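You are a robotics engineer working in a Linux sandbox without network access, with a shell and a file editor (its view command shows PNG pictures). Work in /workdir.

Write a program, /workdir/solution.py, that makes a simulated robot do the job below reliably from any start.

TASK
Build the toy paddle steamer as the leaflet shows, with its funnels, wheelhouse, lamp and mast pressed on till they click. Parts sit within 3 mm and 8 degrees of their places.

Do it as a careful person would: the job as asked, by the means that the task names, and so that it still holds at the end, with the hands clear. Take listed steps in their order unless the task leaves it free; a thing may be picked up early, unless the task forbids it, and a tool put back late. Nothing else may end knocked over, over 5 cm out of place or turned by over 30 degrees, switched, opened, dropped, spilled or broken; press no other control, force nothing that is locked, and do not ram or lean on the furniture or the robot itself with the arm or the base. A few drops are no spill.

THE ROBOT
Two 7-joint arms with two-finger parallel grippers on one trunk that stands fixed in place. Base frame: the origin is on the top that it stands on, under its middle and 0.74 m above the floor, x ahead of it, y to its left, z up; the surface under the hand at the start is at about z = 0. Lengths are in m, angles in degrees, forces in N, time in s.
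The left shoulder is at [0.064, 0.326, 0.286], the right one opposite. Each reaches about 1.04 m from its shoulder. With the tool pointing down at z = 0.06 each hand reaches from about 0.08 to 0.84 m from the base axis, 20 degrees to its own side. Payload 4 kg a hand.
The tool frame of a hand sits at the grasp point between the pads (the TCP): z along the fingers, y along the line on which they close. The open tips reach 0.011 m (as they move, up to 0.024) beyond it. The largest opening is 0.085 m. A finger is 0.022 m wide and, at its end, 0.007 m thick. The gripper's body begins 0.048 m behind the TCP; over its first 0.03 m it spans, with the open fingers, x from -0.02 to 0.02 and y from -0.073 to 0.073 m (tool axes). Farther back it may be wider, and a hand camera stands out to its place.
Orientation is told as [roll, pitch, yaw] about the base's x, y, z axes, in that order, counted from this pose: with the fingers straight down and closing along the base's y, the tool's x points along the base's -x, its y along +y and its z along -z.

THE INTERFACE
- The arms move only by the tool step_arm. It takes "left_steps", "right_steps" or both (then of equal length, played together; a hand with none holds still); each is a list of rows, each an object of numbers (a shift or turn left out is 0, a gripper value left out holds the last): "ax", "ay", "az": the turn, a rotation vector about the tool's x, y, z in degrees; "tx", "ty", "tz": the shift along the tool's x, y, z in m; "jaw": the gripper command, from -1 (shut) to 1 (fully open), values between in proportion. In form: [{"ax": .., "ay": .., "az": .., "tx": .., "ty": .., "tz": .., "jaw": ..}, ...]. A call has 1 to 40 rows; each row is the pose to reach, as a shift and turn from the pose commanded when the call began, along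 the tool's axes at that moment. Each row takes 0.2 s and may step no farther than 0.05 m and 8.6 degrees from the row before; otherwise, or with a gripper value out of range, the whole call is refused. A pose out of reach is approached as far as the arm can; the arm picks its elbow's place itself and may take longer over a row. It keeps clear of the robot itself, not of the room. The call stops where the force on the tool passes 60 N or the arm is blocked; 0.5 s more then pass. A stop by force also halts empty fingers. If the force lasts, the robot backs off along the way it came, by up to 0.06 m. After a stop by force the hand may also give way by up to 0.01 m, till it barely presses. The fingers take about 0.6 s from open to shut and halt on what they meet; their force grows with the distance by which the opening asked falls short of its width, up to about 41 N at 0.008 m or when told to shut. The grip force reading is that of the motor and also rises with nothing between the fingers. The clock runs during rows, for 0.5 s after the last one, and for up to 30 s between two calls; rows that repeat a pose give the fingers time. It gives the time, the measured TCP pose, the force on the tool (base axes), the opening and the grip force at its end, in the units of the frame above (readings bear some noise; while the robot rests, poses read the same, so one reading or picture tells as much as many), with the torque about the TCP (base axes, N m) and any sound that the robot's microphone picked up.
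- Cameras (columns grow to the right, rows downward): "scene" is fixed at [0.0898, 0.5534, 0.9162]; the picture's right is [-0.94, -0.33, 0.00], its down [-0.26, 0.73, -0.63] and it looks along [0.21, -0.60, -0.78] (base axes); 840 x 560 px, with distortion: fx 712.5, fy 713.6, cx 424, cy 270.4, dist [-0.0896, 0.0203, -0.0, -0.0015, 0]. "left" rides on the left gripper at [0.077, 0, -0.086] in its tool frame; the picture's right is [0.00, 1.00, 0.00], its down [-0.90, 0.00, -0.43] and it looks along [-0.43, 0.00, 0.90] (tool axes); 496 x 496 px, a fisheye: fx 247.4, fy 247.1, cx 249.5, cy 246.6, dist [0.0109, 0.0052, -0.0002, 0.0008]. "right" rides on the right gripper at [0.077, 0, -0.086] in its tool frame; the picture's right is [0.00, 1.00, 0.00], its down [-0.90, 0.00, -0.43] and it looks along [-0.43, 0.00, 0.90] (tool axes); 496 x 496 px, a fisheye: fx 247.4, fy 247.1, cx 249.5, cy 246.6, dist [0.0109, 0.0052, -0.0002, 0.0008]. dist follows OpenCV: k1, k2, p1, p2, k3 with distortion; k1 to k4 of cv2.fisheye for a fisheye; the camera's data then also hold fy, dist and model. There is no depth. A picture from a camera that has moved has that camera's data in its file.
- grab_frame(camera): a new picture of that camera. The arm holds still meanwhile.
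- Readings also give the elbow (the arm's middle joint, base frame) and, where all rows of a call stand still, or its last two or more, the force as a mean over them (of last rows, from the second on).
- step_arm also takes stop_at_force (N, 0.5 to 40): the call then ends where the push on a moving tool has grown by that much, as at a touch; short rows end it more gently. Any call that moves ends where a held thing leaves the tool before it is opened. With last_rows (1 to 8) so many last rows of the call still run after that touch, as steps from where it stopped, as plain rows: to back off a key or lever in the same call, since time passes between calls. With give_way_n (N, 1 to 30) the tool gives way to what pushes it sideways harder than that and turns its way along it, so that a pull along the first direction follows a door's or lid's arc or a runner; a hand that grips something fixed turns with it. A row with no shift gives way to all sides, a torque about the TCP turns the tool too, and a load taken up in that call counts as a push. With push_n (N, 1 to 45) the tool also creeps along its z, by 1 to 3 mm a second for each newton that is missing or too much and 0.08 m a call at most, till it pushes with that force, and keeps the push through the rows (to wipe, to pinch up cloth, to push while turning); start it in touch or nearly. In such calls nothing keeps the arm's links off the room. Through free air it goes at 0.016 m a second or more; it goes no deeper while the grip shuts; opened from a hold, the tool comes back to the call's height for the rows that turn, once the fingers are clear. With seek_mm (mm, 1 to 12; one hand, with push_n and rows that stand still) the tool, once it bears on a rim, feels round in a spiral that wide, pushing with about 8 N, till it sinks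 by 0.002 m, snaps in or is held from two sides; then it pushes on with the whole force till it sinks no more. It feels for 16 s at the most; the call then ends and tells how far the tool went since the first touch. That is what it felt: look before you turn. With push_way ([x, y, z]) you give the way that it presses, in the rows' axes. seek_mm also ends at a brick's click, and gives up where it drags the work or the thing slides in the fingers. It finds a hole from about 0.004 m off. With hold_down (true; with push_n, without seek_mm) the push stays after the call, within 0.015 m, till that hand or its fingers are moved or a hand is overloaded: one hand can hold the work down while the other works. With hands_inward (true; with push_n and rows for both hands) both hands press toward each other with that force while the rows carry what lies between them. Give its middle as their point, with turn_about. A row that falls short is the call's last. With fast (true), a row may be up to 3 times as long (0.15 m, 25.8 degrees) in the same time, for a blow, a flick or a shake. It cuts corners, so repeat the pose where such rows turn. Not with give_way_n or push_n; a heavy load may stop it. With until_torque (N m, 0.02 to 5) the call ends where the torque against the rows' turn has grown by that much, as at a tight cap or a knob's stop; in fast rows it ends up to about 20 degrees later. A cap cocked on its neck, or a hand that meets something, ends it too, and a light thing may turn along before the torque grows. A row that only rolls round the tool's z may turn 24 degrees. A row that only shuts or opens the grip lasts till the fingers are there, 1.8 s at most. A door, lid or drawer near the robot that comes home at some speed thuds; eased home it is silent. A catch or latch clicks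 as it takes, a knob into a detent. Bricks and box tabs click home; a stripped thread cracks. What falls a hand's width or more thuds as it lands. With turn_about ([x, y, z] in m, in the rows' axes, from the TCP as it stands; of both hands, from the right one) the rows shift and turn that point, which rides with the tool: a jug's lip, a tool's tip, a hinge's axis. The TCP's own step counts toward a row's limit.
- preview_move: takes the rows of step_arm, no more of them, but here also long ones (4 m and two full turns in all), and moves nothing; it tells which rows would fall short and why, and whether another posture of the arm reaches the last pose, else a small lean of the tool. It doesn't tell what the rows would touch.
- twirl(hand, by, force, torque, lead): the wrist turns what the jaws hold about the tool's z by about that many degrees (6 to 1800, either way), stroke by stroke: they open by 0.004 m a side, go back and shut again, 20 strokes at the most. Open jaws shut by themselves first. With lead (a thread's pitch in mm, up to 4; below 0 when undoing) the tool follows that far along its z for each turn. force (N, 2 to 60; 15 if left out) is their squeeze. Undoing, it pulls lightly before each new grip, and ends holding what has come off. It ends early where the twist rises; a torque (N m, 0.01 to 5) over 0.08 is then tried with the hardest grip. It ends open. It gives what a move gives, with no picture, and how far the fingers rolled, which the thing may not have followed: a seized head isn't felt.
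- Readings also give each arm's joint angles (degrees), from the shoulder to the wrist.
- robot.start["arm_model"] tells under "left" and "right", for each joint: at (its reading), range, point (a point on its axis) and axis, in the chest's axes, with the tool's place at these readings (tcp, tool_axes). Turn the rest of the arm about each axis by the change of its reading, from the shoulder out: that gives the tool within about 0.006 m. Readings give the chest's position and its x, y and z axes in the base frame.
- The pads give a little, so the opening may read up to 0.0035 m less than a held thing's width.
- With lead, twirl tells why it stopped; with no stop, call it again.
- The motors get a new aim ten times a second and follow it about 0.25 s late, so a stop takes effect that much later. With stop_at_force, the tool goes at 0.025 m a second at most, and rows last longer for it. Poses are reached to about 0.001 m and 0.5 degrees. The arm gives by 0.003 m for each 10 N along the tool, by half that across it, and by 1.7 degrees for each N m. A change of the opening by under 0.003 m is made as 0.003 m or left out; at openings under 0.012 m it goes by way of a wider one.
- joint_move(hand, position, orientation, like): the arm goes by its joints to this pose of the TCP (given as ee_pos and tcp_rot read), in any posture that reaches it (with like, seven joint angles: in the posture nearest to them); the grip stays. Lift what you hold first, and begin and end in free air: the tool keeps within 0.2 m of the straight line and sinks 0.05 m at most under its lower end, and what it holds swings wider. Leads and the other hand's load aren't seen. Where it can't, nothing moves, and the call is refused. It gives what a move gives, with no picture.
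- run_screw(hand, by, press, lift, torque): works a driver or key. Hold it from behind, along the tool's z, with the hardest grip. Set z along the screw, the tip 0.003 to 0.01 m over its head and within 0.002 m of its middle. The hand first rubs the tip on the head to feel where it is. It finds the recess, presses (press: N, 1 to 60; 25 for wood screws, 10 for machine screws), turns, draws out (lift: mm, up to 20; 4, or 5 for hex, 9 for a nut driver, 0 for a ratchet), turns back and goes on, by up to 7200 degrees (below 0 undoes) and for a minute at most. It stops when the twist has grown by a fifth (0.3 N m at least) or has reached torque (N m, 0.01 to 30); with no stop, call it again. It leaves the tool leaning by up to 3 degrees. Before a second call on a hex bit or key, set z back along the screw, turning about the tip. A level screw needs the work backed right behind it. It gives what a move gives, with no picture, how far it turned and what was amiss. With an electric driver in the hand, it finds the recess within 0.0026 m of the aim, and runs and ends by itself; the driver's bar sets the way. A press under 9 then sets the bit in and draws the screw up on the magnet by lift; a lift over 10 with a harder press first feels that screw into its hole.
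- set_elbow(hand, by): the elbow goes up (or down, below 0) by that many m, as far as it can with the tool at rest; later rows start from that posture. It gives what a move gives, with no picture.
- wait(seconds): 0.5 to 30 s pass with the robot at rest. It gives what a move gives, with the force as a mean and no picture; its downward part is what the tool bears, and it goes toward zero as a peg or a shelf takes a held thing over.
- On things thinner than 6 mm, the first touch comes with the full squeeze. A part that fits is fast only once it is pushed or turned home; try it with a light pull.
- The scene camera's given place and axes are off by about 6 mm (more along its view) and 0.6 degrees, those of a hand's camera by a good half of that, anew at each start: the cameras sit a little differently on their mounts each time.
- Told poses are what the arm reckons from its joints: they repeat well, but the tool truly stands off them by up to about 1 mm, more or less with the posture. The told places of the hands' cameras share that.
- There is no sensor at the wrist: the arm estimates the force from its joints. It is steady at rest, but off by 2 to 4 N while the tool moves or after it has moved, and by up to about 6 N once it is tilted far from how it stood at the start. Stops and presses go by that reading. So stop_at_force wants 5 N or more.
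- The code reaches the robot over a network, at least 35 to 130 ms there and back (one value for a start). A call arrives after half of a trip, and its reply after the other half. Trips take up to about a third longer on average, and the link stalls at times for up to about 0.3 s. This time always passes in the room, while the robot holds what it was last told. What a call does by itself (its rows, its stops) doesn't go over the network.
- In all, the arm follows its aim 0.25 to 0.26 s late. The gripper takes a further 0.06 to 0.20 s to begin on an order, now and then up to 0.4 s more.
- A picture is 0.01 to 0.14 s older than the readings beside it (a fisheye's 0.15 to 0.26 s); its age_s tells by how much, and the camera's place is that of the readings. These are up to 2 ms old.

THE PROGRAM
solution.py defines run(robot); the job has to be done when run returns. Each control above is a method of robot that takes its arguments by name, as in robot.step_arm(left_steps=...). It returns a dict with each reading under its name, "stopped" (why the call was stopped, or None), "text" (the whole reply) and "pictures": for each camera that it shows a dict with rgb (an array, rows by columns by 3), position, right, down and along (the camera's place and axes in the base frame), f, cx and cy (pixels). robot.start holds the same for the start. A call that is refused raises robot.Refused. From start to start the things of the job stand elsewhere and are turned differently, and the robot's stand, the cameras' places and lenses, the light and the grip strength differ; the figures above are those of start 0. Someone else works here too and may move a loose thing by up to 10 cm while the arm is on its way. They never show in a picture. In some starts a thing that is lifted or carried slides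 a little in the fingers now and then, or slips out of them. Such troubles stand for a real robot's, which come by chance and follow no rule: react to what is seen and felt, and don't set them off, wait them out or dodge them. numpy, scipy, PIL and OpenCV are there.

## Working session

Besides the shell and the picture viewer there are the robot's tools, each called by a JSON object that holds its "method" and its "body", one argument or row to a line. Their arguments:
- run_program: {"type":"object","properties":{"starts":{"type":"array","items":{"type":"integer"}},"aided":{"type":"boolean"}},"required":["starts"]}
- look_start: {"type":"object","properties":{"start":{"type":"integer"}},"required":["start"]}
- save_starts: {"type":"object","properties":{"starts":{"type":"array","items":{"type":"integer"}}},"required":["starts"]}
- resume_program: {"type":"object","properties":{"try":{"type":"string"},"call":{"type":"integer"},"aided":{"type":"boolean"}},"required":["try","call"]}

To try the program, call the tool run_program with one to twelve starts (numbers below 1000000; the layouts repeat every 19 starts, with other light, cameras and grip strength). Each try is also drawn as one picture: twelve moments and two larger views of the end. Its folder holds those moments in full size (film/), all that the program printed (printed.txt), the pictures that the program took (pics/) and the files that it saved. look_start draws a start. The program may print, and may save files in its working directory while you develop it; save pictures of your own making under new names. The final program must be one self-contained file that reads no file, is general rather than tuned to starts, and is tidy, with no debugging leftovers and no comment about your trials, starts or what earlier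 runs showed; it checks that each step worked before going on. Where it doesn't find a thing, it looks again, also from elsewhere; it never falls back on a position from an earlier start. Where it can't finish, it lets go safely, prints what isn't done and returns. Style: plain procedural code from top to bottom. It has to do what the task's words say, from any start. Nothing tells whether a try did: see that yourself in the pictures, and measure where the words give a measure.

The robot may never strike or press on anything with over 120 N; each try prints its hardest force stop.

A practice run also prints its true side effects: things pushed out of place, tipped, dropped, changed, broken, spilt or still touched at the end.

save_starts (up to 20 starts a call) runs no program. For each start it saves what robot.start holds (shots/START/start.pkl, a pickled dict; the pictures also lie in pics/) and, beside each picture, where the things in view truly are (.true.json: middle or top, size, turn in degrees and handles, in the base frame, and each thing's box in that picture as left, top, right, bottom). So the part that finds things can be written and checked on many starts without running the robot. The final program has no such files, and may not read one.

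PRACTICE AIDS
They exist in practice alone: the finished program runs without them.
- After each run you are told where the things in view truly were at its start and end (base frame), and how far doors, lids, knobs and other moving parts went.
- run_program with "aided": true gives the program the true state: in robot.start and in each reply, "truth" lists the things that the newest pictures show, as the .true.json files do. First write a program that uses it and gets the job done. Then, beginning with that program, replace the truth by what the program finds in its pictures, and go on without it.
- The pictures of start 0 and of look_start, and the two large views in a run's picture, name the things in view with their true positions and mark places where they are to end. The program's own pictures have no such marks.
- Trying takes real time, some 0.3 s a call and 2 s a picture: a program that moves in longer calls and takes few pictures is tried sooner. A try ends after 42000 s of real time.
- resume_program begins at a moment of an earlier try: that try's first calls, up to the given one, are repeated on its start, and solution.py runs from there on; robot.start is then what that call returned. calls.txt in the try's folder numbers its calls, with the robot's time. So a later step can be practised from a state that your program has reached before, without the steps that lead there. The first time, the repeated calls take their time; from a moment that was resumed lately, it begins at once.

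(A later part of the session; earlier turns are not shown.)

```bash
cd /workdir && cat src/90*
```

```text
# ---------------------------------------------------------------- taking a part and setting it down

def holding(cell, thing):
    return "hand" in thing and abs(width_of(cell, thing["hand"]) - thing["width"]) < 6 * MM


def plan_step(cell, thing, step):
    """How to take a part: for its place on the boat if that can be done well, else to lay it handier first."""
    choices = [(goals_of(cell, step), True)] if thing["kind"] == STEPS[step][0] else []
    choices += [(goals, False) for goals in handy_lies(cell, thing) if thing.get("laid", 0) < 3]
    for budget, (goals, direct) in product((7.5, 18), choices):
        plan = plan_move(cell, thing, goals, budget)
        if plan:
            return dict(plan, direct=direct)
    return None


def hover_over(cell, thing, step):
    """Bring a hand over a part till a close picture bears the plan out. Gives that plan, or None."""
    plan = plan_step(cell, thing, step)
    if not plan:
        hand = "left" if centre_of(thing)[1] > 0 else "right"
        park(cell, OTHER[hand])
        view = look_across(cell, hand, cloud_of([thing])[::20], [])
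        plan = plan_step(cell, thing, step) if look_closely(cell, thing, view) else None
    for _ in range(5):
        if not plan:
            forget(cell, thing)
            break
        hand, pick = plan["hand"], plan["pick"]
        height = cloud_of([thing])[:, 2].max() - pick[2, 3] + 45 * MM
        if not travel(cell, hand, shift(height * Z) @ pick, plan["width"] + 2 * plan["play"]):
            start_afresh(cell, hand, pick)
            break
        view = look(cell, hand)
        if not look_closely(cell, thing, view):
            break
        check_neighbours(cell, thing, view)
        plan = plan_step(cell, thing, step)
        if plan and plan["hand"] == hand and np.all(np.less(gap(plan["pick"], pick), (10 * MM, 20))):
            return dict(plan, height=height)
    return None


def take(cell, thing, plan):
    """Go down to a part, grip it and lift it a little. True if it is in the hand."""
    hand, pick, opening = plan["hand"], plan["pick"], plan["width"] + 2 * plan["play"]
    move(cell, hand, [shift((plan["height"] - 10 * MM) * Z) @ pick] * 2, opening=opening)
    move(cell, hand, [pick], 5 * MM, stop_at_force=8)
    if gap(pose_of(cell, hand), pick)[0] < 2.5 * MM:
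        set_fingers(cell, hand, plan["width"] - 10 * MM)
        thing.update(hand=hand, width=plan["width"], pick=pick)
        if holding(cell, thing):
            rise(cell, hand, 25 * MM, step=10 * MM)
            return holding(cell, thing)
        del thing["hand"]
    cell["failures"].append((hand, pick))
    thing["views"] = []
    set_fingers(cell, hand, opening)
    rise(cell, hand, plan["height"])
    return False


def let_go(cell, thing):
    hand = thing.pop("hand")
    thing["views"] = []
    set_fingers(cell, hand, max(thing["width"], width_of(cell, hand)) + 2 * RELEASE)
    rise(cell, hand, 50 * MM, step=15 * MM)


def find_in_fingers(cell, thing, views, pads):
    """Try the ways that a held part may have slid or swung between the pads, the slighter ones first."""
    others, tries = without(cell, thing), []
    for tilts in ((0, -14, 14), (-28, 28, -42, 42)):
        for x, z, tilt in product((0, -6, 6), (0, -6, 6), tilts):
            twist = np.array([x * MM, 0, z * MM, 0, np.radians(tilt), 0])
            slid = dict(thing, pose=motion(pads, twist) @ thing["pose"])
            fit(others, views, [freedom([slid], pads, (3, 1, 3), (1, 5, 3))], (8, 5, 3, 2))
            slid["score"] = presence(others, views, slid)
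            unlikely = min(0.12, np.divide(gap(slid["pose"], thing["pose"]), (0.08, 200)).sum())
            tries.append((slid["score"] - unlikely, slid))
        best = max(tries, key=itemgetter(0))[1]
        if best["score"] > 0.4:
            break
    thing.update(best)


def measure_in_hand(cell, thing, landmarks, sides):
    """Find how a held part sits in the fingers, and where the boat is, from both hands. False if it does not show."""
    hand, skin = thing["hand"], shape_of(thing["kind"])["skin"]
    views = [look(cell, hand)]
    points = np.vstack([apply(thing["pose"], skin[::len(skin) // 40]), landmarks])
    for _ in range(sides):
        views.append(look_across(cell, OTHER[hand], points, [view["told"][:3, 3] for view in views]))
    if not holding(cell, thing):
        return False
    pads = pose_of(cell, hand) @ shift(0, 0, tip_reach(thing["width"]) - 5 * MM)
    find_in_fingers(cell, thing, views, pads)
    track_boat(cell, views)
    fit(cell, views, boat_freedoms(cell) + [freedom([thing], pads, (2, 0.7, 2), (0.7, 3, 2))], (3, 2, 2))
    return thing["score"] > 0.25


def set_down(cell, thing):
    """Lay a held part on a free spot of the board, or else back where it was taken."""
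    hand = thing["hand"]
    releases = [best_release(cell, thing, goals) for goals in handy_lies(cell, thing)]
    for pose in [pose for pose, cost in releases if cost < 14] + [thing["pick"]]:
        if holding(cell, thing) and travel(cell, hand, shift(20 * MM * Z) @ pose):
            move(cell, hand, [shift(4 * MM * Z) @ pose, shift(MM * Z) @ pose, shift(-2 * MM * Z) @ pose], 3 * MM,
                 stop_at_force=6)
            break
    let_go(cell, thing)
    thing.update(pose=settle(cell, thing["kind"], thing["pose"]), laid=thing.get("laid", 0) + 1)


# ---------------------------------------------------------------- putting a part on the boat

def line_up(cell, thing, step, sides):
    """Hold a part just over its peg, measure both in the same pictures, and give the tool pose that seats it."""
    hand, kind, depth = thing["hand"], thing["kind"], STEPS[step][4]
    above = shift(((depth + 7) * MM + 0.08 * shape_of(kind)["radius"]) * Z)
    seated = None
    for _ in range(5):
        if seated is None:
            seated, cost = best_release(cell, thing, goals_of(cell, step))
            if cost == np.inf or not holding(cell, thing):
                break
            if not travel(cell, hand, above @ seated):
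                if holding(cell, thing):
                    start_afresh(cell, hand, seated)
                seated = None
                continue
        if not measure_in_hand(cell, thing, apply(place_of(cell, step), circle(20, depth, sides=12) * MM), sides):
            break
        goal = nearest_twin(kind, place_of(cell, step), thing["pose"])
        seated, cost = best_release(cell, thing, [goal])
        if cost == np.inf:
            seated = None
        elif np.all(np.less(gap(above @ goal, thing["pose"]), (4 * MM, 3))):
            return seated
        else:
            move(cell, hand, [above @ seated])
    return None


def lower_onto_peg(cell, hand, seated, depth):
    """Let a held part down gently, and more firmly if it sticks on its peg. Gives how many mm short it stopped."""
    def down(heights, step, force):
        move(cell, hand, [shift(height * MM * Z) @ seated for height in heights], step * MM, stop_at_force=force)
        return (pose_of(cell, hand)[2, 3] - seated[2, 3]) / MM

    short = down((depth + 5, depth - 4), 2, 7)
    if short < depth - 2:
        short = down((3, 1, -1), 4, 7)
    return down((1, -1), 3, 12) if 2.5 < short < depth - 2 else short


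def push_of(cell, hand):
    return cell["reading"][hand + "_wrist_force"][2]


def press(cell, hand):
    """Push down, a little harder at a time, till there is a click, and steer against the arm's drift. Then ease off."""
    began, steered = pose_of(cell, hand)[:3, 3], np.zeros(3)
    for _ in range(32):
        if not cell["clicked"] and push_of(cell, hand) < 47:
            steer = np.clip(steered + (began - pose_of(cell, hand)[:3, 3]) * (X + Y), -5 * MM, 5 * MM) - steered
            steered += steer
            move(cell, hand, [shift(steer - 1.5 * MM * Z) @ cell["aims"][hand]], MM)
    for _ in range(4):
        command(cell, "wait", seconds=0.5)
        if push_of(cell, hand) < 8:
            break
        steered /= 2
        move(cell, hand, [shift(0.25 * MM * push_of(cell, hand) * Z - steered) @ cell["aims"][hand]])
    cell["aims"][hand] = pose_of(cell, hand)
    return cell["clicked"]


def poise_fingertips(cell, thing, poses, back):
    """Shut a hand and bring it to the handiest of these poses at a part, but some way back. Gives hand and pose."""
    site = site_of(cell, thing, [thing["pose"]])
    hand, pose = min(product(HANDS, poses), key=lambda choice: strain(*choice) + 6 * failed_at(cell, *choice)
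                     + min(9, crowding(cell, site, choice[1], 0, np.zeros((1, 3)), 0)[0]))
    if travel(cell, hand, shift(back) @ pose, 0):
        return hand, pose
    start_afresh(cell, hand, pose)
    return None, None


def press_with_fingertips(cell, thing):
    """Press a part that stands on its peg home with the shut fingers."""
    top = apply(thing["pose"], shape_of(thing["kind"])["corners"][:, 2].max() * Z)
    poses = [shift(top + tip_reach(0) * Z) @ turn(Z, yaw) @ DOWN for yaw in range(0, 360, 30)]
    hand, pose = poise_fingertips(cell, thing, poses, 12 * MM * Z)
    if hand:
        cell["clicked"] = False
        move(cell, hand, [shift(-2 * MM * Z) @ pose], 2 * MM, stop_at_force=7)
        thing.update(clicked=press(cell, hand), pressed=thing.get("pressed", 0) + 1)
        rise(cell, hand, 30 * MM)


def true_up(cell, hand, step):
    """The decks can swivel a little on their posts. Steer one back onto the hull's middle line by a part on it."""
    for _ in range(3):
        fit(cell, [look(cell, either) for either in HANDS], boat_freedoms(cell))
        hull = cell["boat"][0]["pose"]
        aside = (inverse(hull) @ place_of(cell, step))[1, 3]
        if not 0.8 * MM < abs(aside) < 5 * MM:
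            break
        move(cell, hand, [shift(-aside * hull[:3, 1]) @ cell["aims"][hand]], MM)


def inspect(cell, thing, step, views):
    """Measure where a part sits that was let go over its peg. False if it does not show there."""
    track_boat(cell, views)
    place, others = nearest_twin(thing["kind"], place_of(cell, step), thing["pose"]), without(cell, thing)
    tries = [dict(thing, pose=pose, views=views) for pose in (place, thing["pose"])]
    for found, bonus in zip(tries, (0.05, 0)):
        fit(others, views, boat_freedoms(cell) + [freedom([found], found["pose"], 2, (1.5, 1.5, 5))])
        found["score"] = presence(others, views, found) + bonus
    thing.update(max(tries, key=SCORE))
    return thing["score"] > 0.35


def fit_part(cell, thing, step):
    """Put a held part over its peg, press it if it clicks, let go and look. It stays in the hand if it won't go on."""
    hand, (_, _, _, _, depth, clicks) = thing["hand"], STEPS[step]
    for attempt, (x, y) in enumerate(((0, 0), (0, 0), (0.9, 0.5), (-0.9, 0.5), (0, -1))):
        seated = line_up(cell, thing, step, 2 if attempt else 1)
        if seated is None:
            return
        cell["clicked"] = False
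        short = lower_onto_peg(cell, hand, shift(x * MM, y * MM, 0) @ seated, depth)
        if not holding(cell, thing):
            return
        if short < 2.5 or (short < depth - 3.5 and (attempt > 1 or shape_of(thing["kind"])["radius"] < 0.05)):
            thing["clicked"] = clicks and press(cell, hand)
            if thing["kind"] in ("lamp", "mast", "flag"):
                true_up(cell, hand, step)
            let_go(cell, thing)
            if not inspect(cell, thing, step, [look(cell, either) for either in HANDS]) and not thing["clicked"]:
                forget(cell, thing)
            return
        rise(cell, hand, (depth + 6 - short) * MM, step=6 * MM)


def do_step(cell, step):
    """Get a step's part into its place, whatever happens to it on the way. True if it is there."""
    kind, _, _, _, depth, clicks = STEPS[step]
    cell["failures"], surveys, puzzled = [], 0, False
    for _ in range(24):
        thing = min(loose_parts(cell, [kind]), key=lambda thing: gap(thing["pose"], place_of(cell, step))[0],
                    default=None)
        if puzzled or not thing:
            surveys, puzzled = surveys + 1, False
            if surveys > 4:
                break
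            survey_again(cell, 0.03 * turn(Z, 100 * surveys)[:3, 0] + 0.01 * Z)
        elif thing.get("clicked") or (in_place(cell, thing, step) and (not clicks or thing.get("pressed"))):
            add_to_boat(cell, thing, step)
            return True
        elif clicks and in_place(cell, thing, step, (depth - 3) * MM):
            press_with_fingertips(cell, thing)
        else:
            thing = (in_the_way(cell, step) + [thing])[0]
            plan = hover_over(cell, thing, step)
            if plan and take(cell, thing, plan) and plan["direct"]:
                fit_part(cell, thing, step)
                puzzled = holding(cell, thing)
            if holding(cell, thing):
                set_down(cell, thing)
            elif "hand" in thing:
                let_go(cell, thing)
                forget(cell, thing)
    return False


def axle_offset(cell):
    """Look at the wheels from two sides. Gives how far the axle has slid along its slot."""
    axle, views, fits = cell["boat"][1], [], []
    for hand in HANDS:
        views.append(look_across(cell, hand, cloud_of([axle])[::40], [view["told"][:3, 3] for view in views]))
    track_boat(cell, views)
    for guess in (-3, 0, 3):
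        freedoms = boat_freedoms(cell)
        axle["pose"] = axle["pose"] @ shift(0, guess * MM, 0)
        fit(cell, views, freedoms + [freedom([axle], axle["pose"], (0, 3, 0), 0)])
        fits.append((axle["matched"], (inverse(place_of(cell, 1)) @ axle["pose"])[1, 3]))
    return max(fits)[1]


def centre_axle(cell):
    """Pressing on the boat can shift the axle. Push it back by the face of a wheel. True if it is in the middle."""
    cell["failures"], aside = [], axle_offset(cell)
    for _ in range(4):
        if abs(aside) < 1.3 * MM:
            break
        outward = np.sign(aside) * place_of(cell, 1)[:3, 1]
        face = place_of(cell, 1)[:3, 3] + (WHEEL_FACE + 11) * MM * outward + (tip_reach(0) - 5 * MM) * Z
        poses = [shift(face) @ turn(Z, heading(outward) + yaw) @ DOWN for yaw in (0, 180)]
        hand, pose = poise_fingertips(cell, cell["boat"][1], poses, 14 * MM * outward)
        if hand:
            move(cell, hand, [pose], 2 * MM, stop_at_force=8)
            move(cell, hand, [shift(8 * MM * outward) @ pose])
            rise(cell, hand, 60 * MM, step=15 * MM)
        aside = axle_offset(cell)
    return abs(aside) < 2.5 * MM


def new_cell(robot):
    fixtures = [{"kind": "arm base", "pose": shift(shoulder_of(hand) * [1, 1, 0]), "halo": 8 * MM} for hand in HANDS]
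    return {"robot": robot, "reading": robot.start, "board": None, "boat": {}, "failures": [], "clicked": False,
            "things": fixtures + [{"kind": "trunk", "pose": np.eye(4), "halo": 8 * MM}],
            "aims": {hand: tool_pose(robot.start, hand) for hand in HANDS},
            "greys": {}, "lenses": {}, "mounts": {hand: np.eye(4) for hand in HANDS}, "slack": 4, "effort": 1}


def run(robot):
    cell = new_cell(robot)
    if survey(cell, 0 * Z) or survey(cell, 0.03 * (Z - X)):
        for step in range(len(cell["boat"]), len(STEPS)):
            if not do_step(cell, step):
                break
    faults = [kind + " not fitted" for step, (kind, *_) in enumerate(STEPS) if step not in cell["boat"]]
    faults += [thing["kind"] + " did not click" for step, thing in cell["boat"].items()
               if STEPS[step][5] and not thing.get("clicked")]
    if 1 in cell["boat"] and not centre_axle(cell):
        faults.append("axle not centred")
    for hand in HANDS:
        park(cell, hand)
    print("Not done: " + ", ".join(faults) if faults else "The steamer is built.")
```

```bash
cd /workdir && sed -n 218,336p src/60_finding.py
```

```text
@lru_cache(maxsize=None)
def upsides(kind):
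    """The directions, in a part's frame, that can point up when it lies still, and how unusual each is."""
    ways = [(*(attitude @ same)[2, :3], odd) for attitude, _, odd in attitudes(kind) for same in symmetries(kind)]
    return np.array(ways)[:, :3], np.array(ways)[:, 3]


def oddness(cell, thing):
    """How much it speaks against a pose that the part lies in an unusual way, leans, floats or has sunk in."""
    ups, odd = upsides(thing["kind"])
    askew = np.degrees(np.arccos((ups @ thing["pose"][2, :3]).clip(-1, 1)))
    afloat = gap(rest(cell, thing["kind"], thing["pose"]), thing["pose"])[0]
    return np.min(odd + 0.003 * (askew - 35).clip(0)) + 0.003 * lean_of(thing) + 25 * max(0, afloat - 1.5 * MM)


def variant(cell, thing, dice):
    """Another pose to try: the first guess jogged, or on uneven ground the fitted pose tipped or on another side."""
    kind, shape, luck = thing["kind"], shape_of(thing["kind"]), dice.random()
    twist = dice.normal(size=6) * [4 * MM, 4 * MM, 0, 0.14, 0.14, 0.16]
    outline = 1.25 * apply(thing["pose"], shape["cloud"]) - 0.25 * centre_of(thing)
    if luck < 0.5 or np.ptp(floor_under(cell, outline)) < MM:
        guess = nudge(twist * [1, 1, 0, 0, 0, 1], apply(thing["guess"], shape["middle"])) @ thing["guess"]
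        return settle(cell, kind, guess), guess
    if luck < 0.75:
        return rest(cell, kind, nudge(twist, centre_of(thing)) @ thing["pose"]), thing["guess"]
    quarters = Rotation.create_group("O").as_rotvec()[dice.integers(24)]
    return rest(cell, kind, thing["pose"] @ nudge(np.r_[0 * Z, quarters], shape["solids"][0]["middle"])), thing["guess"]


def search(cell, views, kind, area=WORKSPACE):
    """The likeliest place of a part that is not among the known things, with its score."""
    cell = dict(cell, things=[{"halo": MM, **thing} for thing in cell["things"]])
    rivals, dice = [], np.random.default_rng(0)

    def attempt(pose, guess):
        thing = dict(try_pose(cell, views, kind, pose), guess=guess)
        thing["score"] -= oddness(cell, thing)
        alike = [other for other in rivals if length(centre_of(other) - centre_of(thing)) < 10 * MM
                 and gap(nearest_twin(kind, other["pose"], thing["pose"]), thing["pose"])[1] < 20]
        rivals[:] = sorted([other for other in rivals if not among(other, alike)] + [max(alike + [thing], key=SCORE)],
                           key=SCORE, reverse=True)

    on_pegs = [cell["board"]["pose"] @ shift(x * MM, y * MM, 0) for x, y in BOARD_PEGS if kind == "mast"]
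    for guess in guesses(cell, views, kind, area) + on_pegs:
        attempt(settle(cell, kind, guess), guess)
    for count in range(200):
        if not rivals or rivals[0]["score"] < 0.2 or count > max(30, 700 * (1.02 - rivals[0]["score"])):
            break
        close = [thing for thing in rivals[:16] if thing["score"] > 0.55 * rivals[0]["score"]]
        attempt(*variant(cell, close[int(dice.random() ** 2 * len(close))], dice))
    return rivals[0] if rivals else {"kind": kind, "score": 0}


def look_alikes(kind, pose):
    """A pose, and those that are half a turn from it about an axis of the part's main piece."""
    middle = shape_of(kind)["solids"][0]["middle"]
    return [pose @ nudge(np.r_[0 * Z, np.pi * axis], middle) for axis in (0 * Z, X, Y, Z)]


def right_way_round(cell, views, thing):
    """Turn a part over or end for end if the pictures bear its details out better that way."""
    poses = look_alikes(thing["kind"], thing["pose"])
    scores = [presence(cell, views, dict(thing, pose=pose)) for pose in poses]
    thing["ways"] = np.array(scores)
    if max(scores) > scores[0] + 0.01:
        thing["pose"] = poses[np.argmax(scores)]


def coverage(cell, views, kind, poses):
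    """For each pose, how much of its paint a part would cover in the pictures, less a share of all that it covers."""
    shape, total = shape_of(kind), 0
    skin, normals = (shape[name][::len(shape[name]) // 160] @ poses[:, :3, :3].transpose(0, 2, 1)
                     for name in ("skin", "normals"))
    skin = skin + poses[:, None, :3, 3]
    for view in views:
        camera = camera_of(cell, view)
        facing = np.sum(normals * unit(camera[:3, 3] - skin), 2).clip(0)
        total += np.sum(facing * sample(likeness(cell, view, shape["paint"]) - 0.4, project(view, camera, skin)), 1)
    return total


def search_propped(cell, views, kind):
    """A big part that has fallen can lean on other things at any angle. Tumble it about till it covers its paint."""
    middle, dice = shape_of(kind)["middle"], np.random.default_rng(cell["effort"])
    spots = {tuple(np.round(apply(guess, middle)[:2] / 0.06) * 0.06) for guess in guesses(cell, views, kind, WORKSPACE)}
    found = [{"kind": kind, "score": 0}]
    for spot, height in product(sorted(spots), (0.025, 0.05, 0.08, 0.11)):
        poses = [shift(*spot, height) @ shift(-middle)] * 100
        near = best_views(cell, views, {"kind": kind, "pose": poses[0]}, 8)
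        for spreads in np.geomspace((0.02, 2), (0.001, 0.02), 14 if near else 0):
            poses += [nudge(dice.normal(size=6) * np.repeat(spreads, 3), apply(pose, middle)) @ pose
                      for pose in poses for _ in range(15)]
            poses = [poses[i] for i in np.argsort(-coverage(cell, near, kind, np.array(poses)))[:20]]
        found += [try_pose(cell, views, kind, pose) for pose in look_alikes(kind, poses[0])]
    return max(found, key=SCORE)


def balance_colours(cell, views):
    """Take each camera's grey from the dull middle tones under it, which are mostly the board's."""
    for hand in HANDS:
        colours = np.vstack([view["rgb"][80:290:3, 80:420:3].reshape(-1, 3) for view in views if view["hand"] == hand])
        grey = np.median(colours[colours.min(1) > 0.65 * colours.max(1)], 0)
        for _ in range(3):
            ratios = colours / grey
            grey = np.median(colours[(ratios.min(1) > 0.9 * ratios.max(1)) & (abs(ratios[:, 1] - 1) < 0.35)], 0)
        cell["greys"][hand] = grey


def find_board(cell, views):
    bare = dict(cell, board=None)
    guess = rest(bare, "board", guesses(bare, views, "board", WORKSPACE)[0])
    guess = guess @ turn(Z, 180 * (guess[0, 0] < 0))
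    tries = [{"kind": "board", "pose": shift(x, y, 0) @ guess @ turn(Z, yaw)}
             for x, y, yaw in product((-0.015, 0, 0.015), (-0.02, 0, 0.02), (-1, 1))]
    for board in tries:
        fit(bare, views, [freedom([board], board["pose"], (15, 15, 0), (0, 0, 4))], (10, 7, 4, 2, 2))
    return max(tries, key=lambda board: board["matched"])
```

```bash
cd /workdir && cat dev/mk.py dev/wrap.py dev/rp.py dev/ed.py dev/lg.sh; ls runs | tail -25; ls data
```

```text
# mk.py [until] [run call] : dev build ; mk.py final : clean build
import sys,glob,base64
a=sys.argv[1:];s=''.join(open(f).read() for f in sorted(glob.glob('/workdir/src/*.py'))).rstrip()+'\n'
if a!=['final']:
    s+=open('/workdir/dev/wrap.py').read()+f"UNTIL={a[0] if a else 99}\n"
    s+=f"CALL={a[2]};STATE={base64.b64encode(open(f'/workdir/runs/{a[1]}/cell{a[2]}.pkl','rb').read())!r}\n" if len(a)>1 else "CALL=0;STATE=None\n"
compile(s,'s','exec');open('/workdir/solution.py','w').write(s)


# ======== development wrapper
import resource,time,pickle,base64,io,sys,traceback
np.set_printoptions(precision=1,suppress=True,linewidth=200)
T0=time.time()
def say(*a):
    if OFFLINE: print(*a,flush=True)
    else:
        with open('log.txt','a') as f: print(*a,file=f)
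class Spy:
    def __init__(s,r,n=0): s.r=r;s.n=n;s.start=r.start;s.Refused=r.Refused;s.rec={}
    def __getattr__(s,name):
        def f(**k):
            try: out=getattr(s.r,name)(**k)
            except s.Refused as e:
                s.n+=1;s.rec[s.n]=(name,str(e));say('   ',s.n,name,'REFUSED',str(e)[:200]);raise
            s.n+=1;s.rec[s.n]=(name,dict(out,pictures={c:{a:b for a,b in p.items() if a!='rgb'} for c,p in out.get('pictures',{}).items()}))
            if name=='grab_frame' or (name=='wait' and not out.get('heard')): return out
            h=k.get('hand') or ('left' if 'left_steps' in k else 'right');rows=k.get(h+'_steps',[])
            if name=='preview_move': say('   ',s.n,out['text'][:200]);return out
            P=tool_pose(out,h);fr=[x.name for x in traceback.extract_stack()[:-1] if x.name not in('move','<lambda>','w','command')][-1]
            extra={a:str(b)[:110] for a,b in out.items() if not a.startswith(('left_','right_','left joints','right joints','chest','text','clock','pictures','truth','stopped in','head pan','stops so far')) and b is not None}
            say('   ',s.n,f"{out['clock']:.0f}s/{time.time()-T0:.0f}",h[0],fr,len(rows),P[:3,3]*1e3,'F',np.round(out[h+'_wrist_force']),f"w{out[h+'_gripper_width']*1e3:.1f}",f"el{length(posture(h,P)[1]-out[h+'_elbow'])*1e3:.0f}",*([extra] if extra else []))
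            return out
        return f
class Pk(pickle.Pickler):
    def persistent_id(s,o):
        if isinstance(o,Spy): return 'robot'
        if isinstance(o,dict) and 'rgb' in o and 'told' in o: return {k:v for k,v in o.items() if k not in('rgb','maps')}
def dump(o,f):
    with open(f,'wb') as g: Pk(g).dump(o)
def undump(data,robot,pics=None):
    class U(pickle.Unpickler):
        def persistent_load(s,p):
            if p=='robot': return robot
            im=cv2.imread(pics[p['call']]) if pics and p['call'] in pics else None
            return dict(p,maps={},rgb=cv2.GaussianBlur(im[...,::-1].astype(np.float32),(0,0),0.6) if im is not None else None)
    cell=U(io.BytesIO(data)).load()
    for t in cell['things']:
        if 'views' in t: t['views']=[v for v in t['views'] if v['rgb'] is not None]
    cell.setdefault('effort',1)
    return cell
def after(name,g,before=None):
    if name not in globals(): return
    f=globals()[name]
    def w(*a,**k):
        st=before(*a,**k) if before else time.process_time();out=f(*a,**k);g(st,out,*a,**k);return out
    globals()[name]=w
def rel(a,b): d=inverse(a)@b;return f"{d[:3,3]*1e3} {np.degrees(rotation_between(np.eye(4),d))}"
after('look',lambda st,out,cell,h:out.update(call=cell['robot'].n))
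after('plan_move',lambda st,p,cell,t,*a,**k:say('  plan',t['kind'],p and (round(float(p['cost']),2),p['hand'],p['play'],round(angle(p['pick'][:3,2],-Z)),round(angle(p['place'][:3,2],-Z))),f'{time.process_time()-st:.1f}s'))
after('look_closely',lambda st,ok,cell,t,*a,**k:say('  close',cell['robot'].n,ok,round(t['score'],2),centre_of(t)*1e3,'moved',rel(st,nearest_twin(t['kind'],t['pose'],st))),lambda cell,t,*a,**k:t['pose'])
def _off(cell,t):
    n=cell.get('step',0)
    return 'off '+rel(nearest_twin(t['kind'],place_of(cell,n),t['pose']),t['pose']) if n and t['kind']==STEPS[n][0] else ''
after('measure_in_hand',lambda st,ok,cell,t,*a,**k:say('  held',ok,round(t['score'],2),'hull',rel(st[0],cell['boat'][0]['pose']),'slid',rel(st[2],t['pose']@inverse(st[1])@st[2]),_off(cell,t)),lambda cell,t,*a,**k:(cell['boat'][0]['pose'],t['pose'],pose_of(cell,t['hand'])@shift(0,0,.018)))
after('inspect',lambda st,ok,cell,t,step,*a,**k:say('  seen',t['kind'],ok,in_place(cell,t,step),round(t['score'],2),'hull',rel(st,cell['boat'][0]['pose']),_off(dict(cell,step=step),t)),lambda cell,*a,**k:cell['boat'][0]['pose'])
after('lower_onto_peg',lambda st,out,*a,**k:say(f'  short {out:.1f}'))
for _n in ('forget','set_down','press_with_fingertips'): after(_n,lambda *a,**k:None,lambda cell,t,*a,_n=_n,**k:say('  !'+_n,t['kind']))
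for _n in ('survey_again','start_afresh'): after(_n,lambda *a,**k:None,lambda *a,_n=_n,**k:say('  !'+_n))
after('find_missing',lambda st,out,cell,*a,**k:say('  found',f'{time.process_time()-st[1]:.0f}s','; '.join(f"{t['kind']} {t['score']:.2f} {np.round(centre_of(t)*1e3).astype(int)} {angle(t['pose'][:3,2],Z):.0f}" for t in cell['things'] if not among(t,st[0]))),lambda cell,*a,**k:(list(cell['things']),time.process_time()))
after('true_up',lambda st,out,cell,h,step:say('  aside',(inverse(cell['boat'][0]['pose'])@place_of(cell,step))[:2,3]*1e3,'yaws',[round(float(heading(cell['boat'][i]['pose'][:3,0])),1) for i in (0,2,4)]))
after('axle_offset',lambda st,out,cell:say(f'  axle offset {out*1e3:.1f}',cell['robot'].n))
after('centre_axle',lambda *a:None,lambda cell:_step(cell,0))
def _step(cell,step,*a,**k):
    cell['step']=step;say('STEP',step,STEPS[step][0],'call',cell['robot'].n,'MB',resource.getrusage(0).ru_maxrss//1024)
    if not OFFLINE: dump(cell,f"cell{cell['robot'].n}.pkl");pickle.dump(cell['robot'].rec,open('rec.pkl','wb'))
    if step>=UNTIL: raise SystemExit
after('do_step',lambda *a,**k:None,_step)
DROPS=0
_move=move
def move(cell,hand,corners,*a,**k):
    held=held_by(cell,hand)
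    if DROPS and held and sys._getframe(1).f_code.co_name=='travel' and sys._getframe(2).f_code.co_name=='line_up':
        if 'dice' not in cell:
            cell['dice']=np.random.default_rng(int(abs(cell['boat'][0]['pose'][0,3])*1e9)%10**6);cell['drops']=set(cell['dice'].choice(np.arange(1,18),DROPS,replace=False).tolist());say('  !drops',cell['drops'])
        if cell['step'] in cell['drops']:
            cell['drops'].remove(cell['step']);n=max(1,int(len(corners)*cell['dice'].uniform(.15,1.1)));_move(cell,hand,corners[:n]);say('  !DROP',held[0]['kind'],centre_of(held[0])*1e3)
            _move(cell,hand,[cell['aims'][hand]],opening=held[0]['width']+.012);return False
    return _move(cell,hand,corners,*a,**k)
_run,_survey=run,survey
def survey(cell,*a):
    if not STATE: return _survey(cell,*a)
    cell.update(undump(base64.b64decode(STATE),cell['robot'],PICS),reading=cell['reading'],aims=cell['aims'])
    exec(PATCH)
    return True
def run(robot):
    spy=Spy(robot,CALL)
    if not OFFLINE: pickle.dump({k:v for k,v in robot.start.items() if k!='pictures'},open('start.pkl','wb'))
    try: _run(spy)
    except SystemExit: pass
    finally:
        if not OFFLINE: pickle.dump(spy.rec,open('rec.pkl','wb'))
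PATCH='';OFFLINE=False;PICS=None
exec(open('/workdir/dev/lib.py').read());exec(open('/workdir/dev/wrap.py').read());OFFLINE=True;UNTIL=99;time.sleep=lambda s:0
class Refused(Exception): pass
class Tape:
    Refused=Refused
    def __init__(s,run,n=0):
        s.dir=glob.glob(f'/workdir/runs/{run}')[0];s.rec=pickle.load(open(s.dir+'/rec.pkl','rb'));s.n=n;s.start=s.reading(n)
        fs=[f for f in sorted(glob.glob(s.dir+'/pics/*.png'),key=lambda f:int(f.split('/')[-1].split('_')[0])) if '/000_' not in f];ks=sorted(k for k in s.rec if s.rec[k][0]=='grab_frame')
        s.pics=dict(zip(ks,fs)) if min(s.rec)==1 else dict(zip(ks[::-1],fs[::-1]))
    def reading(s,n):
        for k in range(n,0,-1):
            if k in s.rec and not isinstance(s.rec[k][1],str) and 'clock' in s.rec[k][1] and 'left_ee_pos' in s.rec[k][1]: return s.rec[k][1]
        return pickle.load(open(s.dir+'/start.pkl','rb'))
    def reply(s,n):
        out=s.rec[n][1]
        if isinstance(out,str): raise Refused(out)
        return dict(out,pictures={c:dict(p,rgb=cv2.imread(s.pics[n])[...,::-1]) for c,p in out['pictures'].items()})
    def view(s,n):
        (h,p),=s.reply(n)['pictures'].items();return dict(view_of(p,h,s.reading(n)),call=n)
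    def cell(s,n): return undump(open(f'{s.dir}/cell{n}.pkl','rb').read(),Spy(s,n),s.pics)
    def __getattr__(s,name):
        def f(**k):
            s.n+=1
            if s.n not in s.rec or s.rec[s.n][0]!=name or s.n>STOP: print('tape ends',s.n,name);raise SystemExit
            return s.reply(s.n)
        return f
STOP=9999
def replay(run,n,stop):
    global STOP;STOP=stop;T=Tape(run,n);cell=T.cell(n)
    try:
        while 1:
            if not do_step(cell,len(cell['boat'])): break
    except SystemExit: pass
    return T,cell
def pic(cell,v,t,half=None,n=400,things=None,c=None):
    cam=v.get('camera',camera_of(cell,v))
    return zoom(v,cam,centre_of(t) if c is None else c,half or shape_of(t['kind'])['radius']*1.3,n,v.get('call',''),[edge_points(v,cam,q,cell['things']+[t]) for q in ([t] if things is None else things)])
def raw(v): return np.clip(v['rgb']*1.15,0,255).astype('uint8')
import re
def first(run):
    T=Tape(run,0);n=min(int(re.findall(r'cell(\d+)',f)[0]) for f in glob.glob(T.dir+'/cell*.pkl'));p,T.pics=T.pics,{};c=T.cell(n);T.pics=p
    return T,c,[T.view(k) for k in sorted(p) if k<=n][-12:]
def surveyed(run,step,k=0):
    """cell at a step's start, less the step's part, and the views of its k-th new survey"""
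    b=[b for b in open(f'/workdir/runs/{run}/log.txt').read().split('STEP ')[1:] if int(b.split()[0])==step][0]
    n=int(re.findall(r'call (\d+)',b)[0]);T=Tape(run,n);cell=T.cell(n);m=int(re.findall(r'\n +(\d+) ',b.split('!survey_again')[k+1])[0])
    ks=[q for q in sorted(T.pics) if q>m][:12];cell['reading']=T.reading(ks[-1]);cell['aims']={h:pose_of(cell,h) for h in HANDS}
    ts=loose_parts(cell,[STEPS[step][0]])
    if ts: cell.update(without(cell,min(ts,key=lambda t:gap(t['pose'],place_of(cell,step))[0])))
    return T,cell,[T.view(q) for q in ks]
def brief(t): return f"{t['kind']} {t['score']:.2f}"+(f" {np.round(centre_of(t)*1e3).astype(int)} up{angle(t['pose'][:3,2],Z):.0f} yaw{heading(t['pose'][:3,0]):.0f}" if 'pose' in t else '')
import re
def sub(f,*pairs):
    import glob;f=glob.glob('/workdir/src/'+f+'*')[0] if len(f)<4 else f
    s=open(f).read()
    for a,b in zip(pairs[::2],pairs[1::2]):
        assert a in s,(f,a)
        s=s.replace(a,b)
    open(f,'w').write(s)
def func(name,new):
    import glob
    f=[f for f in glob.glob('/workdir/src/*.py') if '\ndef '+name+'(' in open(f).read()];assert len(f)==1,(name,f);f=f[0]
    s=open(f).read();a=s.index('\ndef '+name+'(')+1;m=re.search(r'\n\n\n|\n*\Z',s[a:])
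    open(f,'w').write(s[:a]+new.strip('\n')+s[a+m.start():] if new else s[:a]+s[a+m.end():])
# lg.sh run step lines [skip]
awk "/STEP $2 /,0" /workdir/runs/$1/log.txt | grep -v " press \| take \|raise_elbow\|look_across\|set_fingers\| rise \|forget mast\|line_up\| down \|set_down [0-9]" | grep -v "\(travel\|park\).*el[0-9]*$" | sed 's/[0-9]*s\/[0-9]* //; s/ el[0-9]*//; s/  */ /g' | cut -c1-190 | tail -n +${4:-1} | head -$3
017_start116
017_start117
018_start108
019_start108
020_start108
021_start118
021_start119
021_start120
021_start121
021_start122
021_start123
021_start124
021_start125
021_start126
021_start127
022_start128
022_start129
022_start130
022_start131
022_start132
022_start133
022_start134
022_start135
022_start136
022_start137
cal.pkl
cell0.pkl
cell1.pkl
cell10.pkl
cell11.pkl
cell12.pkl
cell13.pkl
cell14.pkl
cell15.pkl
cell16.pkl
cell17.pkl
cell18.pkl
cell2.pkl
cell3.pkl
cell4.pkl
cell5.pkl
cell6.pkl
cell7.pkl
cell8.pkl
cell9.pkl
col.pkl
src_v1
src_v2
src_v3
src_v4
survey0.pkl
survey1.pkl
survey10.pkl
survey11.pkl
survey12.pkl
survey13.pkl
survey14.pkl
survey15.pkl
survey16.pkl
survey17.pkl
survey18.pkl
survey2.pkl
survey3.pkl
survey4.pkl
survey5.pkl
survey6.pkl
survey7.pkl
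survey8.pkl
survey9.pkl
```

```bash
cd /workdir && sh dev/lg.sh 022_start131 12 75; cat dev/lib.py | head -40; cat dev/at.py
```

```text
STEP 12 lamp call 398 MB 275
 plan lamp None 5.5s
 plan lamp None 2.8s
 plan lamp (1.8, 'left', 0.006, 15, 15) 3.0s
 close 402 True 1.02 [249.7 368.7 8. ] moved [-0. -0.3 0.5] [-0.4 0. 0. ]
 plan lamp None 5.6s
 plan lamp None 3.0s
 plan lamp (1.2, 'left', 0.006, 22, 23) 2.2s
 !set_down lamp
 plan lamp (6.14, 'right', 0.006, 23, 68) 9.5s
 close 414 True 0.67 [353.7 259.6 17. ] moved [0. 0.8 0. ] [ 0. -0. -0.]
 plan lamp (5.64, 'right', 0.006, 23, 68) 8.7s
 !DROP lamp [359.1 141.1 90.3]
 !forget lamp
 !survey_again
 found 61s lamp 0.68 [318 117 17] 90; mast 0.65 [ 404 -281 50] 0
 plan lamp None 9.4s
 plan lamp None 6.1s
 plan lamp None 15.5s
 plan lamp None 11.5s
 plan lamp None 6.4s
 plan lamp None 14.6s
 close 465 True 0.78 [317.2 117.1 17. ] moved [-0. -0.4 -0.4] [-0.6 0. 0. ]
 plan lamp None 8.8s
 plan lamp None 7.0s
 plan lamp None 20.6s
 plan lamp None 11.8s
 plan lamp None 7.4s
 plan lamp None 10.9s
 !forget lamp
 !survey_again
 found 20s lamp 0.81 [318 117 17] 90; mast 0.79 [ 404 -281 50] 0
 plan lamp None 5.9s
 plan lamp None 3.5s
 plan lamp (5.94, 'left', 0.006, 15, 15) 9.1s
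 !start_afresh
 plan lamp None 6.4s
 plan lamp None 3.8s
 plan lamp None 10.3s
 plan lamp None 6.5s
 plan lamp None 3.7s
 plan lamp (7.7, 'left', 0.006, 15, 15) 10.2s
 close 508 True 0.66 [317.6 117.5 17. ] moved [ 0. -0.8 0. ] [-1.4 0. -0. ]
 plan lamp None 7.5s
 plan lamp None 4.3s
 plan lamp None 11.4s
 plan lamp None 6.9s
 plan lamp None 3.8s
 plan lamp None 11.5s
 !forget lamp
 !survey_again
 found 29s lamp 0.86 [318 117 17] 90; mast 0.75 [ 404 -281 50] 0
 plan lamp None 7.7s
 plan lamp None 4.1s
 plan lamp None 11.7s
 plan lamp None 7.0s
 plan lamp None 4.2s
 plan lamp None 11.8s
 close 550 True 0.76 [317.2 117. 17. ] moved [ 0. -0.5 -0.1] [1.3 0. 0. ]
 plan lamp None 7.5s
 plan lamp None 4.6s
 plan lamp None 14.2s
 plan lamp None 9.5s
 plan lamp None 5.7s
 plan lamp None 13.2s
 !forget lamp
 !survey_again
 found 26s lamp 0.79 [318 117 17] 90; mast 0.81 [ 404 -281 50] 0
 plan lamp None 6.1s
 plan lamp None 3.5s
 plan lamp (6.11, 'left', 0.0025, 22, 22) 9.3s
 close 590 True 0.61 [317.9 117.8 17. ] moved [ 0. -0.4 0.7] [-1.9 0. -0. ]
 plan lamp None 6.3s
 plan lamp None 3.6s
 plan lamp (5.7, 'left', 0.0025, 22, 22) 9.3s
import time,glob,sys,pickle,json
sys.path.insert(0,'/workdir/dev')
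for f in sorted(glob.glob('/workdir/src/*.py')): exec(compile(open(f).read(),f,'exec'))
from show import sheet
np.set_printoptions(precision=2,suppress=True,linewidth=190)
NAMES={'paddle wheel axle':'axle','main deck':'main deck','boat saloon':'saloon','upper deck':'upper deck','funnel top':'funnel top','wheelhouse roof':'roof','lifeboat':'lifeboat','lifebuoy ring':'ring','cargo barrel':'barrel','boat flag':'flag','boat funnel':'funnel','boat wheelhouse':'wheelhouse','boat lamp':'lamp','boat mast':'mast'}
def truth(s):
    seen={}
    for c in ('scene','left','right'):
        for t in json.load(open(f'/workdir/shots/{s}/pics/000_{c}.true.json'))['things']:
            if t['name'] in NAMES: seen[(t['name'],tuple(t['centre']))]=t
    out=[]
    for t in seen.values():
        k=NAMES[t['name']]
        if k=='ring': k='orange ring' if t['centre'][1]>0 else 'white ring'
        out.append(dict(t,kind=k))
    return out
def survey_views(s):
    return [view_of(p,p['cam'],p['reading']) for p in pickle.load(open(f'/workdir/data/survey{s}.pkl','rb'))]
def zoom(view,camera,t,half,n=300,label='',pts=None,gain=1.25):
    o=camera[:3,3];a=unit(t-o);r=np.cross(a,Z)
    r=unit(r) if length(r)>.15 else unit(camera[:3,0]-a*(a@camera[:3,0]));d=np.cross(a,r)
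    u,v=np.meshgrid(np.linspace(-half,half,n),np.linspace(-half,half,n))
    im=np.clip(sample(view['rgb'],project(view,camera,t+u[...,None]*r+v[...,None]*d),cv2.INTER_CUBIC)*gain,0,255).astype(np.uint8)
    for P,col in zip(pts or [],[(0,255,255),(255,0,255),(0,255,0),(255,255,0)]*9):
        q=P-o;D=length(t-o)
        for x,y in zip((q@r/(q@a)*D/half+1)*(n-1)/2,(q@d/(q@a)*D/half+1)*(n-1)/2):
            if 0<=x<n-1 and 0<=y<n-1: im[int(x*0+y+.5),int(x+.5)]=col;im[int(y+.5),int(x+.5)-1]=col
    cv2.putText(im,str(label),(3,12),0,0.42,(0,0,0),3);cv2.putText(im,str(label),(3,12),0,0.42,(255,255,255),1)
    return im
def edge_points(view,camera,thing,things):
    sh=shape_of(thing['kind']);ch=facing_edges(sh,apply(inverse(thing['pose']),camera[:3,3]))
    P=apply(thing['pose'],sh['points'][ch]);return P[in_sight(view,camera,P,things)]
def the(cell,kind): return next((t for t in cell['things'] if t['kind']==kind),None)
# at.py run:x:y:z:half[:from:to] ... : best recent pictures of a spot
exec(open('/workdir/dev/rp.py').read())
ims=[]
for a in sys.argv[1:]:
    run,*q=a.split(':');q=list(map(float,q));c=np.array(q[:3])*MM;T=Tape(run,0)
    ks=[k for k in sorted(T.pics) if q[4]<=k<=q[5]] if len(q)>4 else sorted(T.pics)[-16:]
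    vs=[T.view(k) for k in ks];P=c+np.random.default_rng(0).uniform(-1,1,(40,3))*q[3]*MM*[.6,.6,.1];got=[]
    for _ in range(4):
        v=max(vs,key=lambda v:in_sight(v,v['told'],P,[]).mean()/length(v['told'][:3,3]-c)*min([1]+[angle(v['told'][:3,3]-c,g['told'][:3,3]-c)/45 for g in got]));got.append(v)
        ims.append(zoom(v,v['told'],c,q[3]*MM,340,run[-3:]+' '+str(v['call'])))
sheet(ims,4,'pics/a.png')
```

```bash
cd /workdir && grep -n -B14 -A8 "start_afresh" runs/022_start131/log.txt | cut -c1-260 | sed -n 1,60p
```

```text
381-    481 1203s/3436 l travel 17 [301.7  39.7 199.7] F [0. 0. 0.] w84.7 el12
382-    484 1212s/3444 r travel 34 [ 512.2 -350.3  270.1] F [-0. -1. -1.] w84.7 el17
383-    487 1216s/3447 r travel 10 [ 330.5 -310.3  230. ] F [ 1. -1.  2.] w84.7 el7
384-    490 1219s/3451 r travel 8 [ 221.1 -230.6  210.8] F [-0.  1.  0.] w84.7 el11
385-    493 1225s/3456 l park 16 [380.6 471.8 240.3] F [-0. -2. -0.] w84.7 el26
386-    494 1228s/3458 r travel 10 [301.9 -60.6 199.8] F [ 1. -1.  1.] w84.7 el49
387-    497 1233s/3462 r travel 16 [291.9 -90.7 199.6] F [-0. -0.  0.] w84.7 el16
388-    500 1238s/3467 r travel 17 [301.7 -60.5 199.8] F [-1. -1. -1.] w84.7 el6
389-  !forget mast
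390-  found 20s lamp 0.81 [318 117  17] 90; mast 0.79 [ 404 -281   50] 0
391-  plan lamp None 5.9s
392-  plan lamp None 3.5s
393-  plan lamp (5.94, 'left', 0.006, 15, 15) 9.1s
394-    503 1273s/3574 l travel 16 [332.9 124.9  77.3] F [ 3. -2. 20.] w29.2 el3
395:  !start_afresh
396-    504 1278s/3595 r park 21 [ 234.7 -633.7  240.4] F [ 2. -0.  1.] w84.7 el66
397-    505 1281s/3605 l park 14 [378.9 472.4 237. ] F [ 0. -0.  2.] w27.9 el27
398-  plan lamp None 6.4s
399-  plan lamp None 3.8s
400-  plan lamp None 10.3s
401-  plan lamp None 6.5s
402-  plan lamp None 3.7s
403-  plan lamp (7.7, 'left', 0.006, 15, 15) 10.2s
```

```bash
cd /workdir && awk '/close 590/,0' runs/022_start131/log.txt | cut -c1-220 | head -60
```

```text
  close 590 True 0.61 [317.9 117.8  17. ] moved [ 0.  -0.4  0.7] [-1.9  0.  -0. ]
  plan lamp None 6.3s
  plan lamp None 3.6s
  plan lamp (5.7, 'left', 0.0025, 22, 22) 9.3s
    591 1613s/4482 l take 2 [330.8 125.4  67. ] F [ 1. -1. 18.] w21.8 el61
    592 1614s/4488 l take 7 [333.6 126.7  64.8] F [1. 1. 3.] w21.8 el63 {'stopped': 'stopped in row 3 (left hand): the force on the tool changed by as much as was asked; the commanded pose now li'}
    593 1615s/4491 l set_fingers 1 [333.7 126.7  64.8] F [1. 1. 3.] w21.8 el62
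    594 1616s/4493 l rise 1 [333.6 126.4  97.9] F [ 1. -1. -1.] w20.7 el58
  plan lamp None 5.9s
  plan lamp None 3.5s
  plan lamp (7.39, 'left', 0.0025, 22, 23) 9.5s
    595 1639s/4528 r park 16 [ 378.2 -472.6  239.7] F [ 1. -0.  0.] w84.7 el52
    596 1645s/4535 l travel 29 [329.4 126.9  73. ] F [ 0.  3. 13.] w20.7 el73
  close 598 True 0.8 [318.2 117.7  17. ] moved [-0.   0.4  0.1] [0.6 0.  0. ]
  plan lamp None 6.1s
  plan lamp None 3.5s
  plan lamp (6.82, 'left', 0.0025, 22, 23) 9.4s
    599 1670s/4640 l take 2 [331.8 124.2  65.4] F [ 4. -1. 18.] w22.4 el72
    600 1672s/4648 l take 6 [324.1 127.8  35.1] F [-1.  0.  3.] w20.4 el72 {'stopped': 'stopped in row 6 (left hand): the force on the tool changed by as much as was asked; the commanded pose now li'}
    601 1673s/4650 l set_fingers 1 [324.1 127.5  35.1] F [-1.  0.  2.] w20.7 el71
    602 1674s/4653 l rise 1 [324.8 127.3  68.6] F [0. 0. 1.] w20.7 el71
  plan lamp None 7.3s
  plan lamp None 3.6s
  plan lamp None 10.2s
  plan lamp (8.65, 'right', 0.0025, 22, 68) 6.7s
    603 1706s/4703 l park 15 [379.  471.8 241.5] F [ 0. -2.  0.] w20.7 el53
    604 1712s/4707 r travel 25 [327.1 127.   71. ] F [ 0. -1.  0.] w20.7 el14
  close 606 True 0.67 [315.  119.7  17. ] moved [ 0.  -3.4 -1.1] [ 1.  0. -0.]
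  plan lamp None 6.5s
  plan lamp None 3.9s
  plan lamp (7.06, 'left', 0.0025, 15, 15) 10.0s
    607 1744s/4760 r park 22 [ 378.1 -472.6  239.7] F [2. 0. 1.] w20.7 el37
    608 1753s/4767 l travel 40 [350.3 162.   98.1] F [1. 0. 1.] w20.7 el14
    609 1755s/4768 l travel 7 [326.1 129.   69.7] F [-0.  0.  1.] w20.7 el35
  close 611 True 0.62 [314.5 120.3  17. ] moved [-0.  -0.7  0. ] [1.3 0.  0. ]
  plan lamp None 6.3s
  plan lamp None 3.8s
  plan lamp (5.89, 'left', 0.0025, 15, 15) 9.7s
    612 1784s/4816 l take 2 [325.3 131.   59.8] F [ 0. -0.  1.] w20.7 el36
    613 1786s/4817 l take 5 [325.  130.8  36.5] F [-1. -0.  2.] w20.7 el41
    614 1786s/4820 l set_fingers 1 [325.9 129.9  36.9] F [-1. -0.  2.] w15.6 el41
    615 1788s/4822 l rise 3 [326.5 129.7  62. ] F [-0. -1.  0.] w15.6 el34
  !set_down lamp
    616 1795s/4833 l travel 33 [359.9 225.4  56.2] F [ 1.  1. -0.] w15.6 el222
    617 1798s/4838 l set_down 10 [360.5 225.3  37. ] F [-0.  1.  1.] w15.6 el217 {'stopped': 'stopped in row 10 (left hand): the force on the tool changed by as much as was asked; the commanded pose now l'}
    618 1799s/4841 l set_fingers 1 [360.5 225.2  36.9] F [-0.  1.  1.] w20.4 el217
    619 1801s/4842 l rise 4 [360.4 224.9  86.9] F [1. 1. 1.] w20.4 el223
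  plan lamp (5.7, 'right', 0.006, 23, 68) 8.5s
    620 1812s/4859 l park 11 [380.  473.6 239. ] F [-1.  0. -0.] w20.4 el133
    621 1814s/4861 l raise_elbow 0 [380.3 473.3 238.9] F [-0.  0.  0.] w20.4 el64
    622 1820s/4866 r travel 30 [359.9 227.9  70.2] F [ 2. -1. -0.] w27.5 el25
  close 624 True 0.71 [364.2 238.4  17. ] moved [ 0.  -0.4  1.4] [-2.8 -0.   0. ]
  plan lamp (4.47, 'right', 0.006, 15, 75) 6.1s
    625 1834s/4888 r take 2 [359.8 227.9  59.9] F [ 1. -0.  0.] w27.5 el6
    626 1836s/4889 r take 5 [360.6 228.5  37.1] F [1. 0. 0.] w27.5 el6
    627 1837s/4891 r set_fingers 1 [360.7 228.6  37.2] F [0. 0. 1.] w16.0 el6
    628 1838s/4894 r rise 3 [361.  228.7  63.1] F [ 2. -1. -0.] w16.0 el6
    629 1844s/4903 r travel 26 [314.6 -84.9 164.8] F [0. 1. 0.] w16.0 el64
    632 1851s/4915 l look_across 18 [254.7  26.  210.7] F [-0. -0. -0.] w85.3 el7
  held True 0.79 hull [ 3.8 -1.   0. ] [-0.   0.   0.9] slid [ 0.3 -1.  -0.5] [ 0.4  0.2 -1.5] off [-2.4  1.  16.3] [ 1.4 -0.2 -0. ]
```

```bash
cd /workdir && cat dev/dr.py; python dev/dr.py '022*'; python dev/dr.py '017*'; grep -l "DROP" runs/*/log.txt | tr '\n' ' '; grep -h "!DROP" runs/*/log.txt | sed 's/\[.*//' | sort | uniq -c
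```

```text
# dr.py glob : per step, drops and effort
import glob,sys,re
for f in sorted(glob.glob(f'/workdir/runs/{sys.argv[1]}/log.txt')):
    s=open(f).read();out=[]
    for b in s.split('STEP ')[1:]:
        h=b.split(' call')[0];n=lambda k:b.count(k)
        if h.startswith('0'): out.append('axle '+','.join(re.findall(r'axle offset (\S+)',b)));continue
        tags=[f'{t}{n(k)}' for t,k in (('D','!DROP'),('sv','!survey'),('af','!start_afresh'),('lean','leant'),('blk','blocked'),('60N','passed its limit'),('tip','!press_with'),('cF',' False ')) if n(k)]+([f'short{n("  short")}'] if n('  short')>1 else [])+([f'held{n("  held")}'] if n('  held')>3 else [])
        if tags: out.append(h+':'+' '.join(tags))
    print(f.split('/')[-2][-3:],' | '.join(out))
128 8 funnel top:D1 sv1 | 9 wheelhouse:D1 sv1 | 12 lamp:D1 sv1 | 13 orange ring:sv1 | 16 mast:D1 sv1 tip1 | axle 0.2
129 5 funnel:D1 | 6 funnel:sv1 | 12 lamp:D1 sv1 tip1 | 13 orange ring:D1 sv1 held4 | 17 flag:D1 sv1 | axle -0.7
130 2 main deck:D1 sv4 | axle 4.0,-2.9,4.3,-1.5,4.3
131 2 main deck:D1 sv1 | 3 saloon:D1 sv1 | 12 lamp:D1 sv4 af1 blk1 cF1 | axle -2.0,2.5,-0.4
132 10 roof:D1 sv2 | 11 lifeboat:D1 sv1 | 15 barrel:D1 sv3 | 16 mast:D1 sv4 | axle 0.2
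133 2 main deck:D1 sv1 | 4 upper deck:D1 sv4 | axle -0.3
134 4 upper deck:D1 sv3 cF18 short57 held57 | axle -2.2,-0.3
135 4 upper deck:D1 sv1 | 5 funnel:D1 | 6 funnel:D1 sv2 | 7 funnel top:cF1 | 8 funnel top:sv1 | 16 mast:D1 sv1 tip1 | axle -0.3
136 7 funnel top:D1 | 8 funnel top:D1 sv2 | 15 barrel:D1 sv1 | 16 mast:D1 sv1 tip1 | axle 3.0,-0.9
137 1 axle:D1 sv1 | 9 wheelhouse:D1 sv1 tip1 | 12 lamp:D1 sv1 | 14 white ring:short2 | 15 barrel:D1 sv1 | axle -0.4
runs/022_start128/log.txt runs/022_start129/log.txt runs/022_start130/log.txt runs/022_start131/log.txt runs/022_start132/log.txt runs/022_start133/log.txt runs/022_start134/log.txt runs/022_start135/log.txt runs/022_start136/log.txt runs/022_start137/log.txt       1   !DROP axle 
      3   !DROP barrel 
      1   !DROP flag 
      3   !DROP funnel 
      3   !DROP funnel top 
      4   !DROP lamp 
      1   !DROP lifeboat 
      3   !DROP main deck 
      4   !DROP mast 
      1   !DROP orange ring 
      1   !DROP roof 
      1   !DROP saloon 
      3   !DROP upper deck 
      2   !DROP wheelhouse 
```

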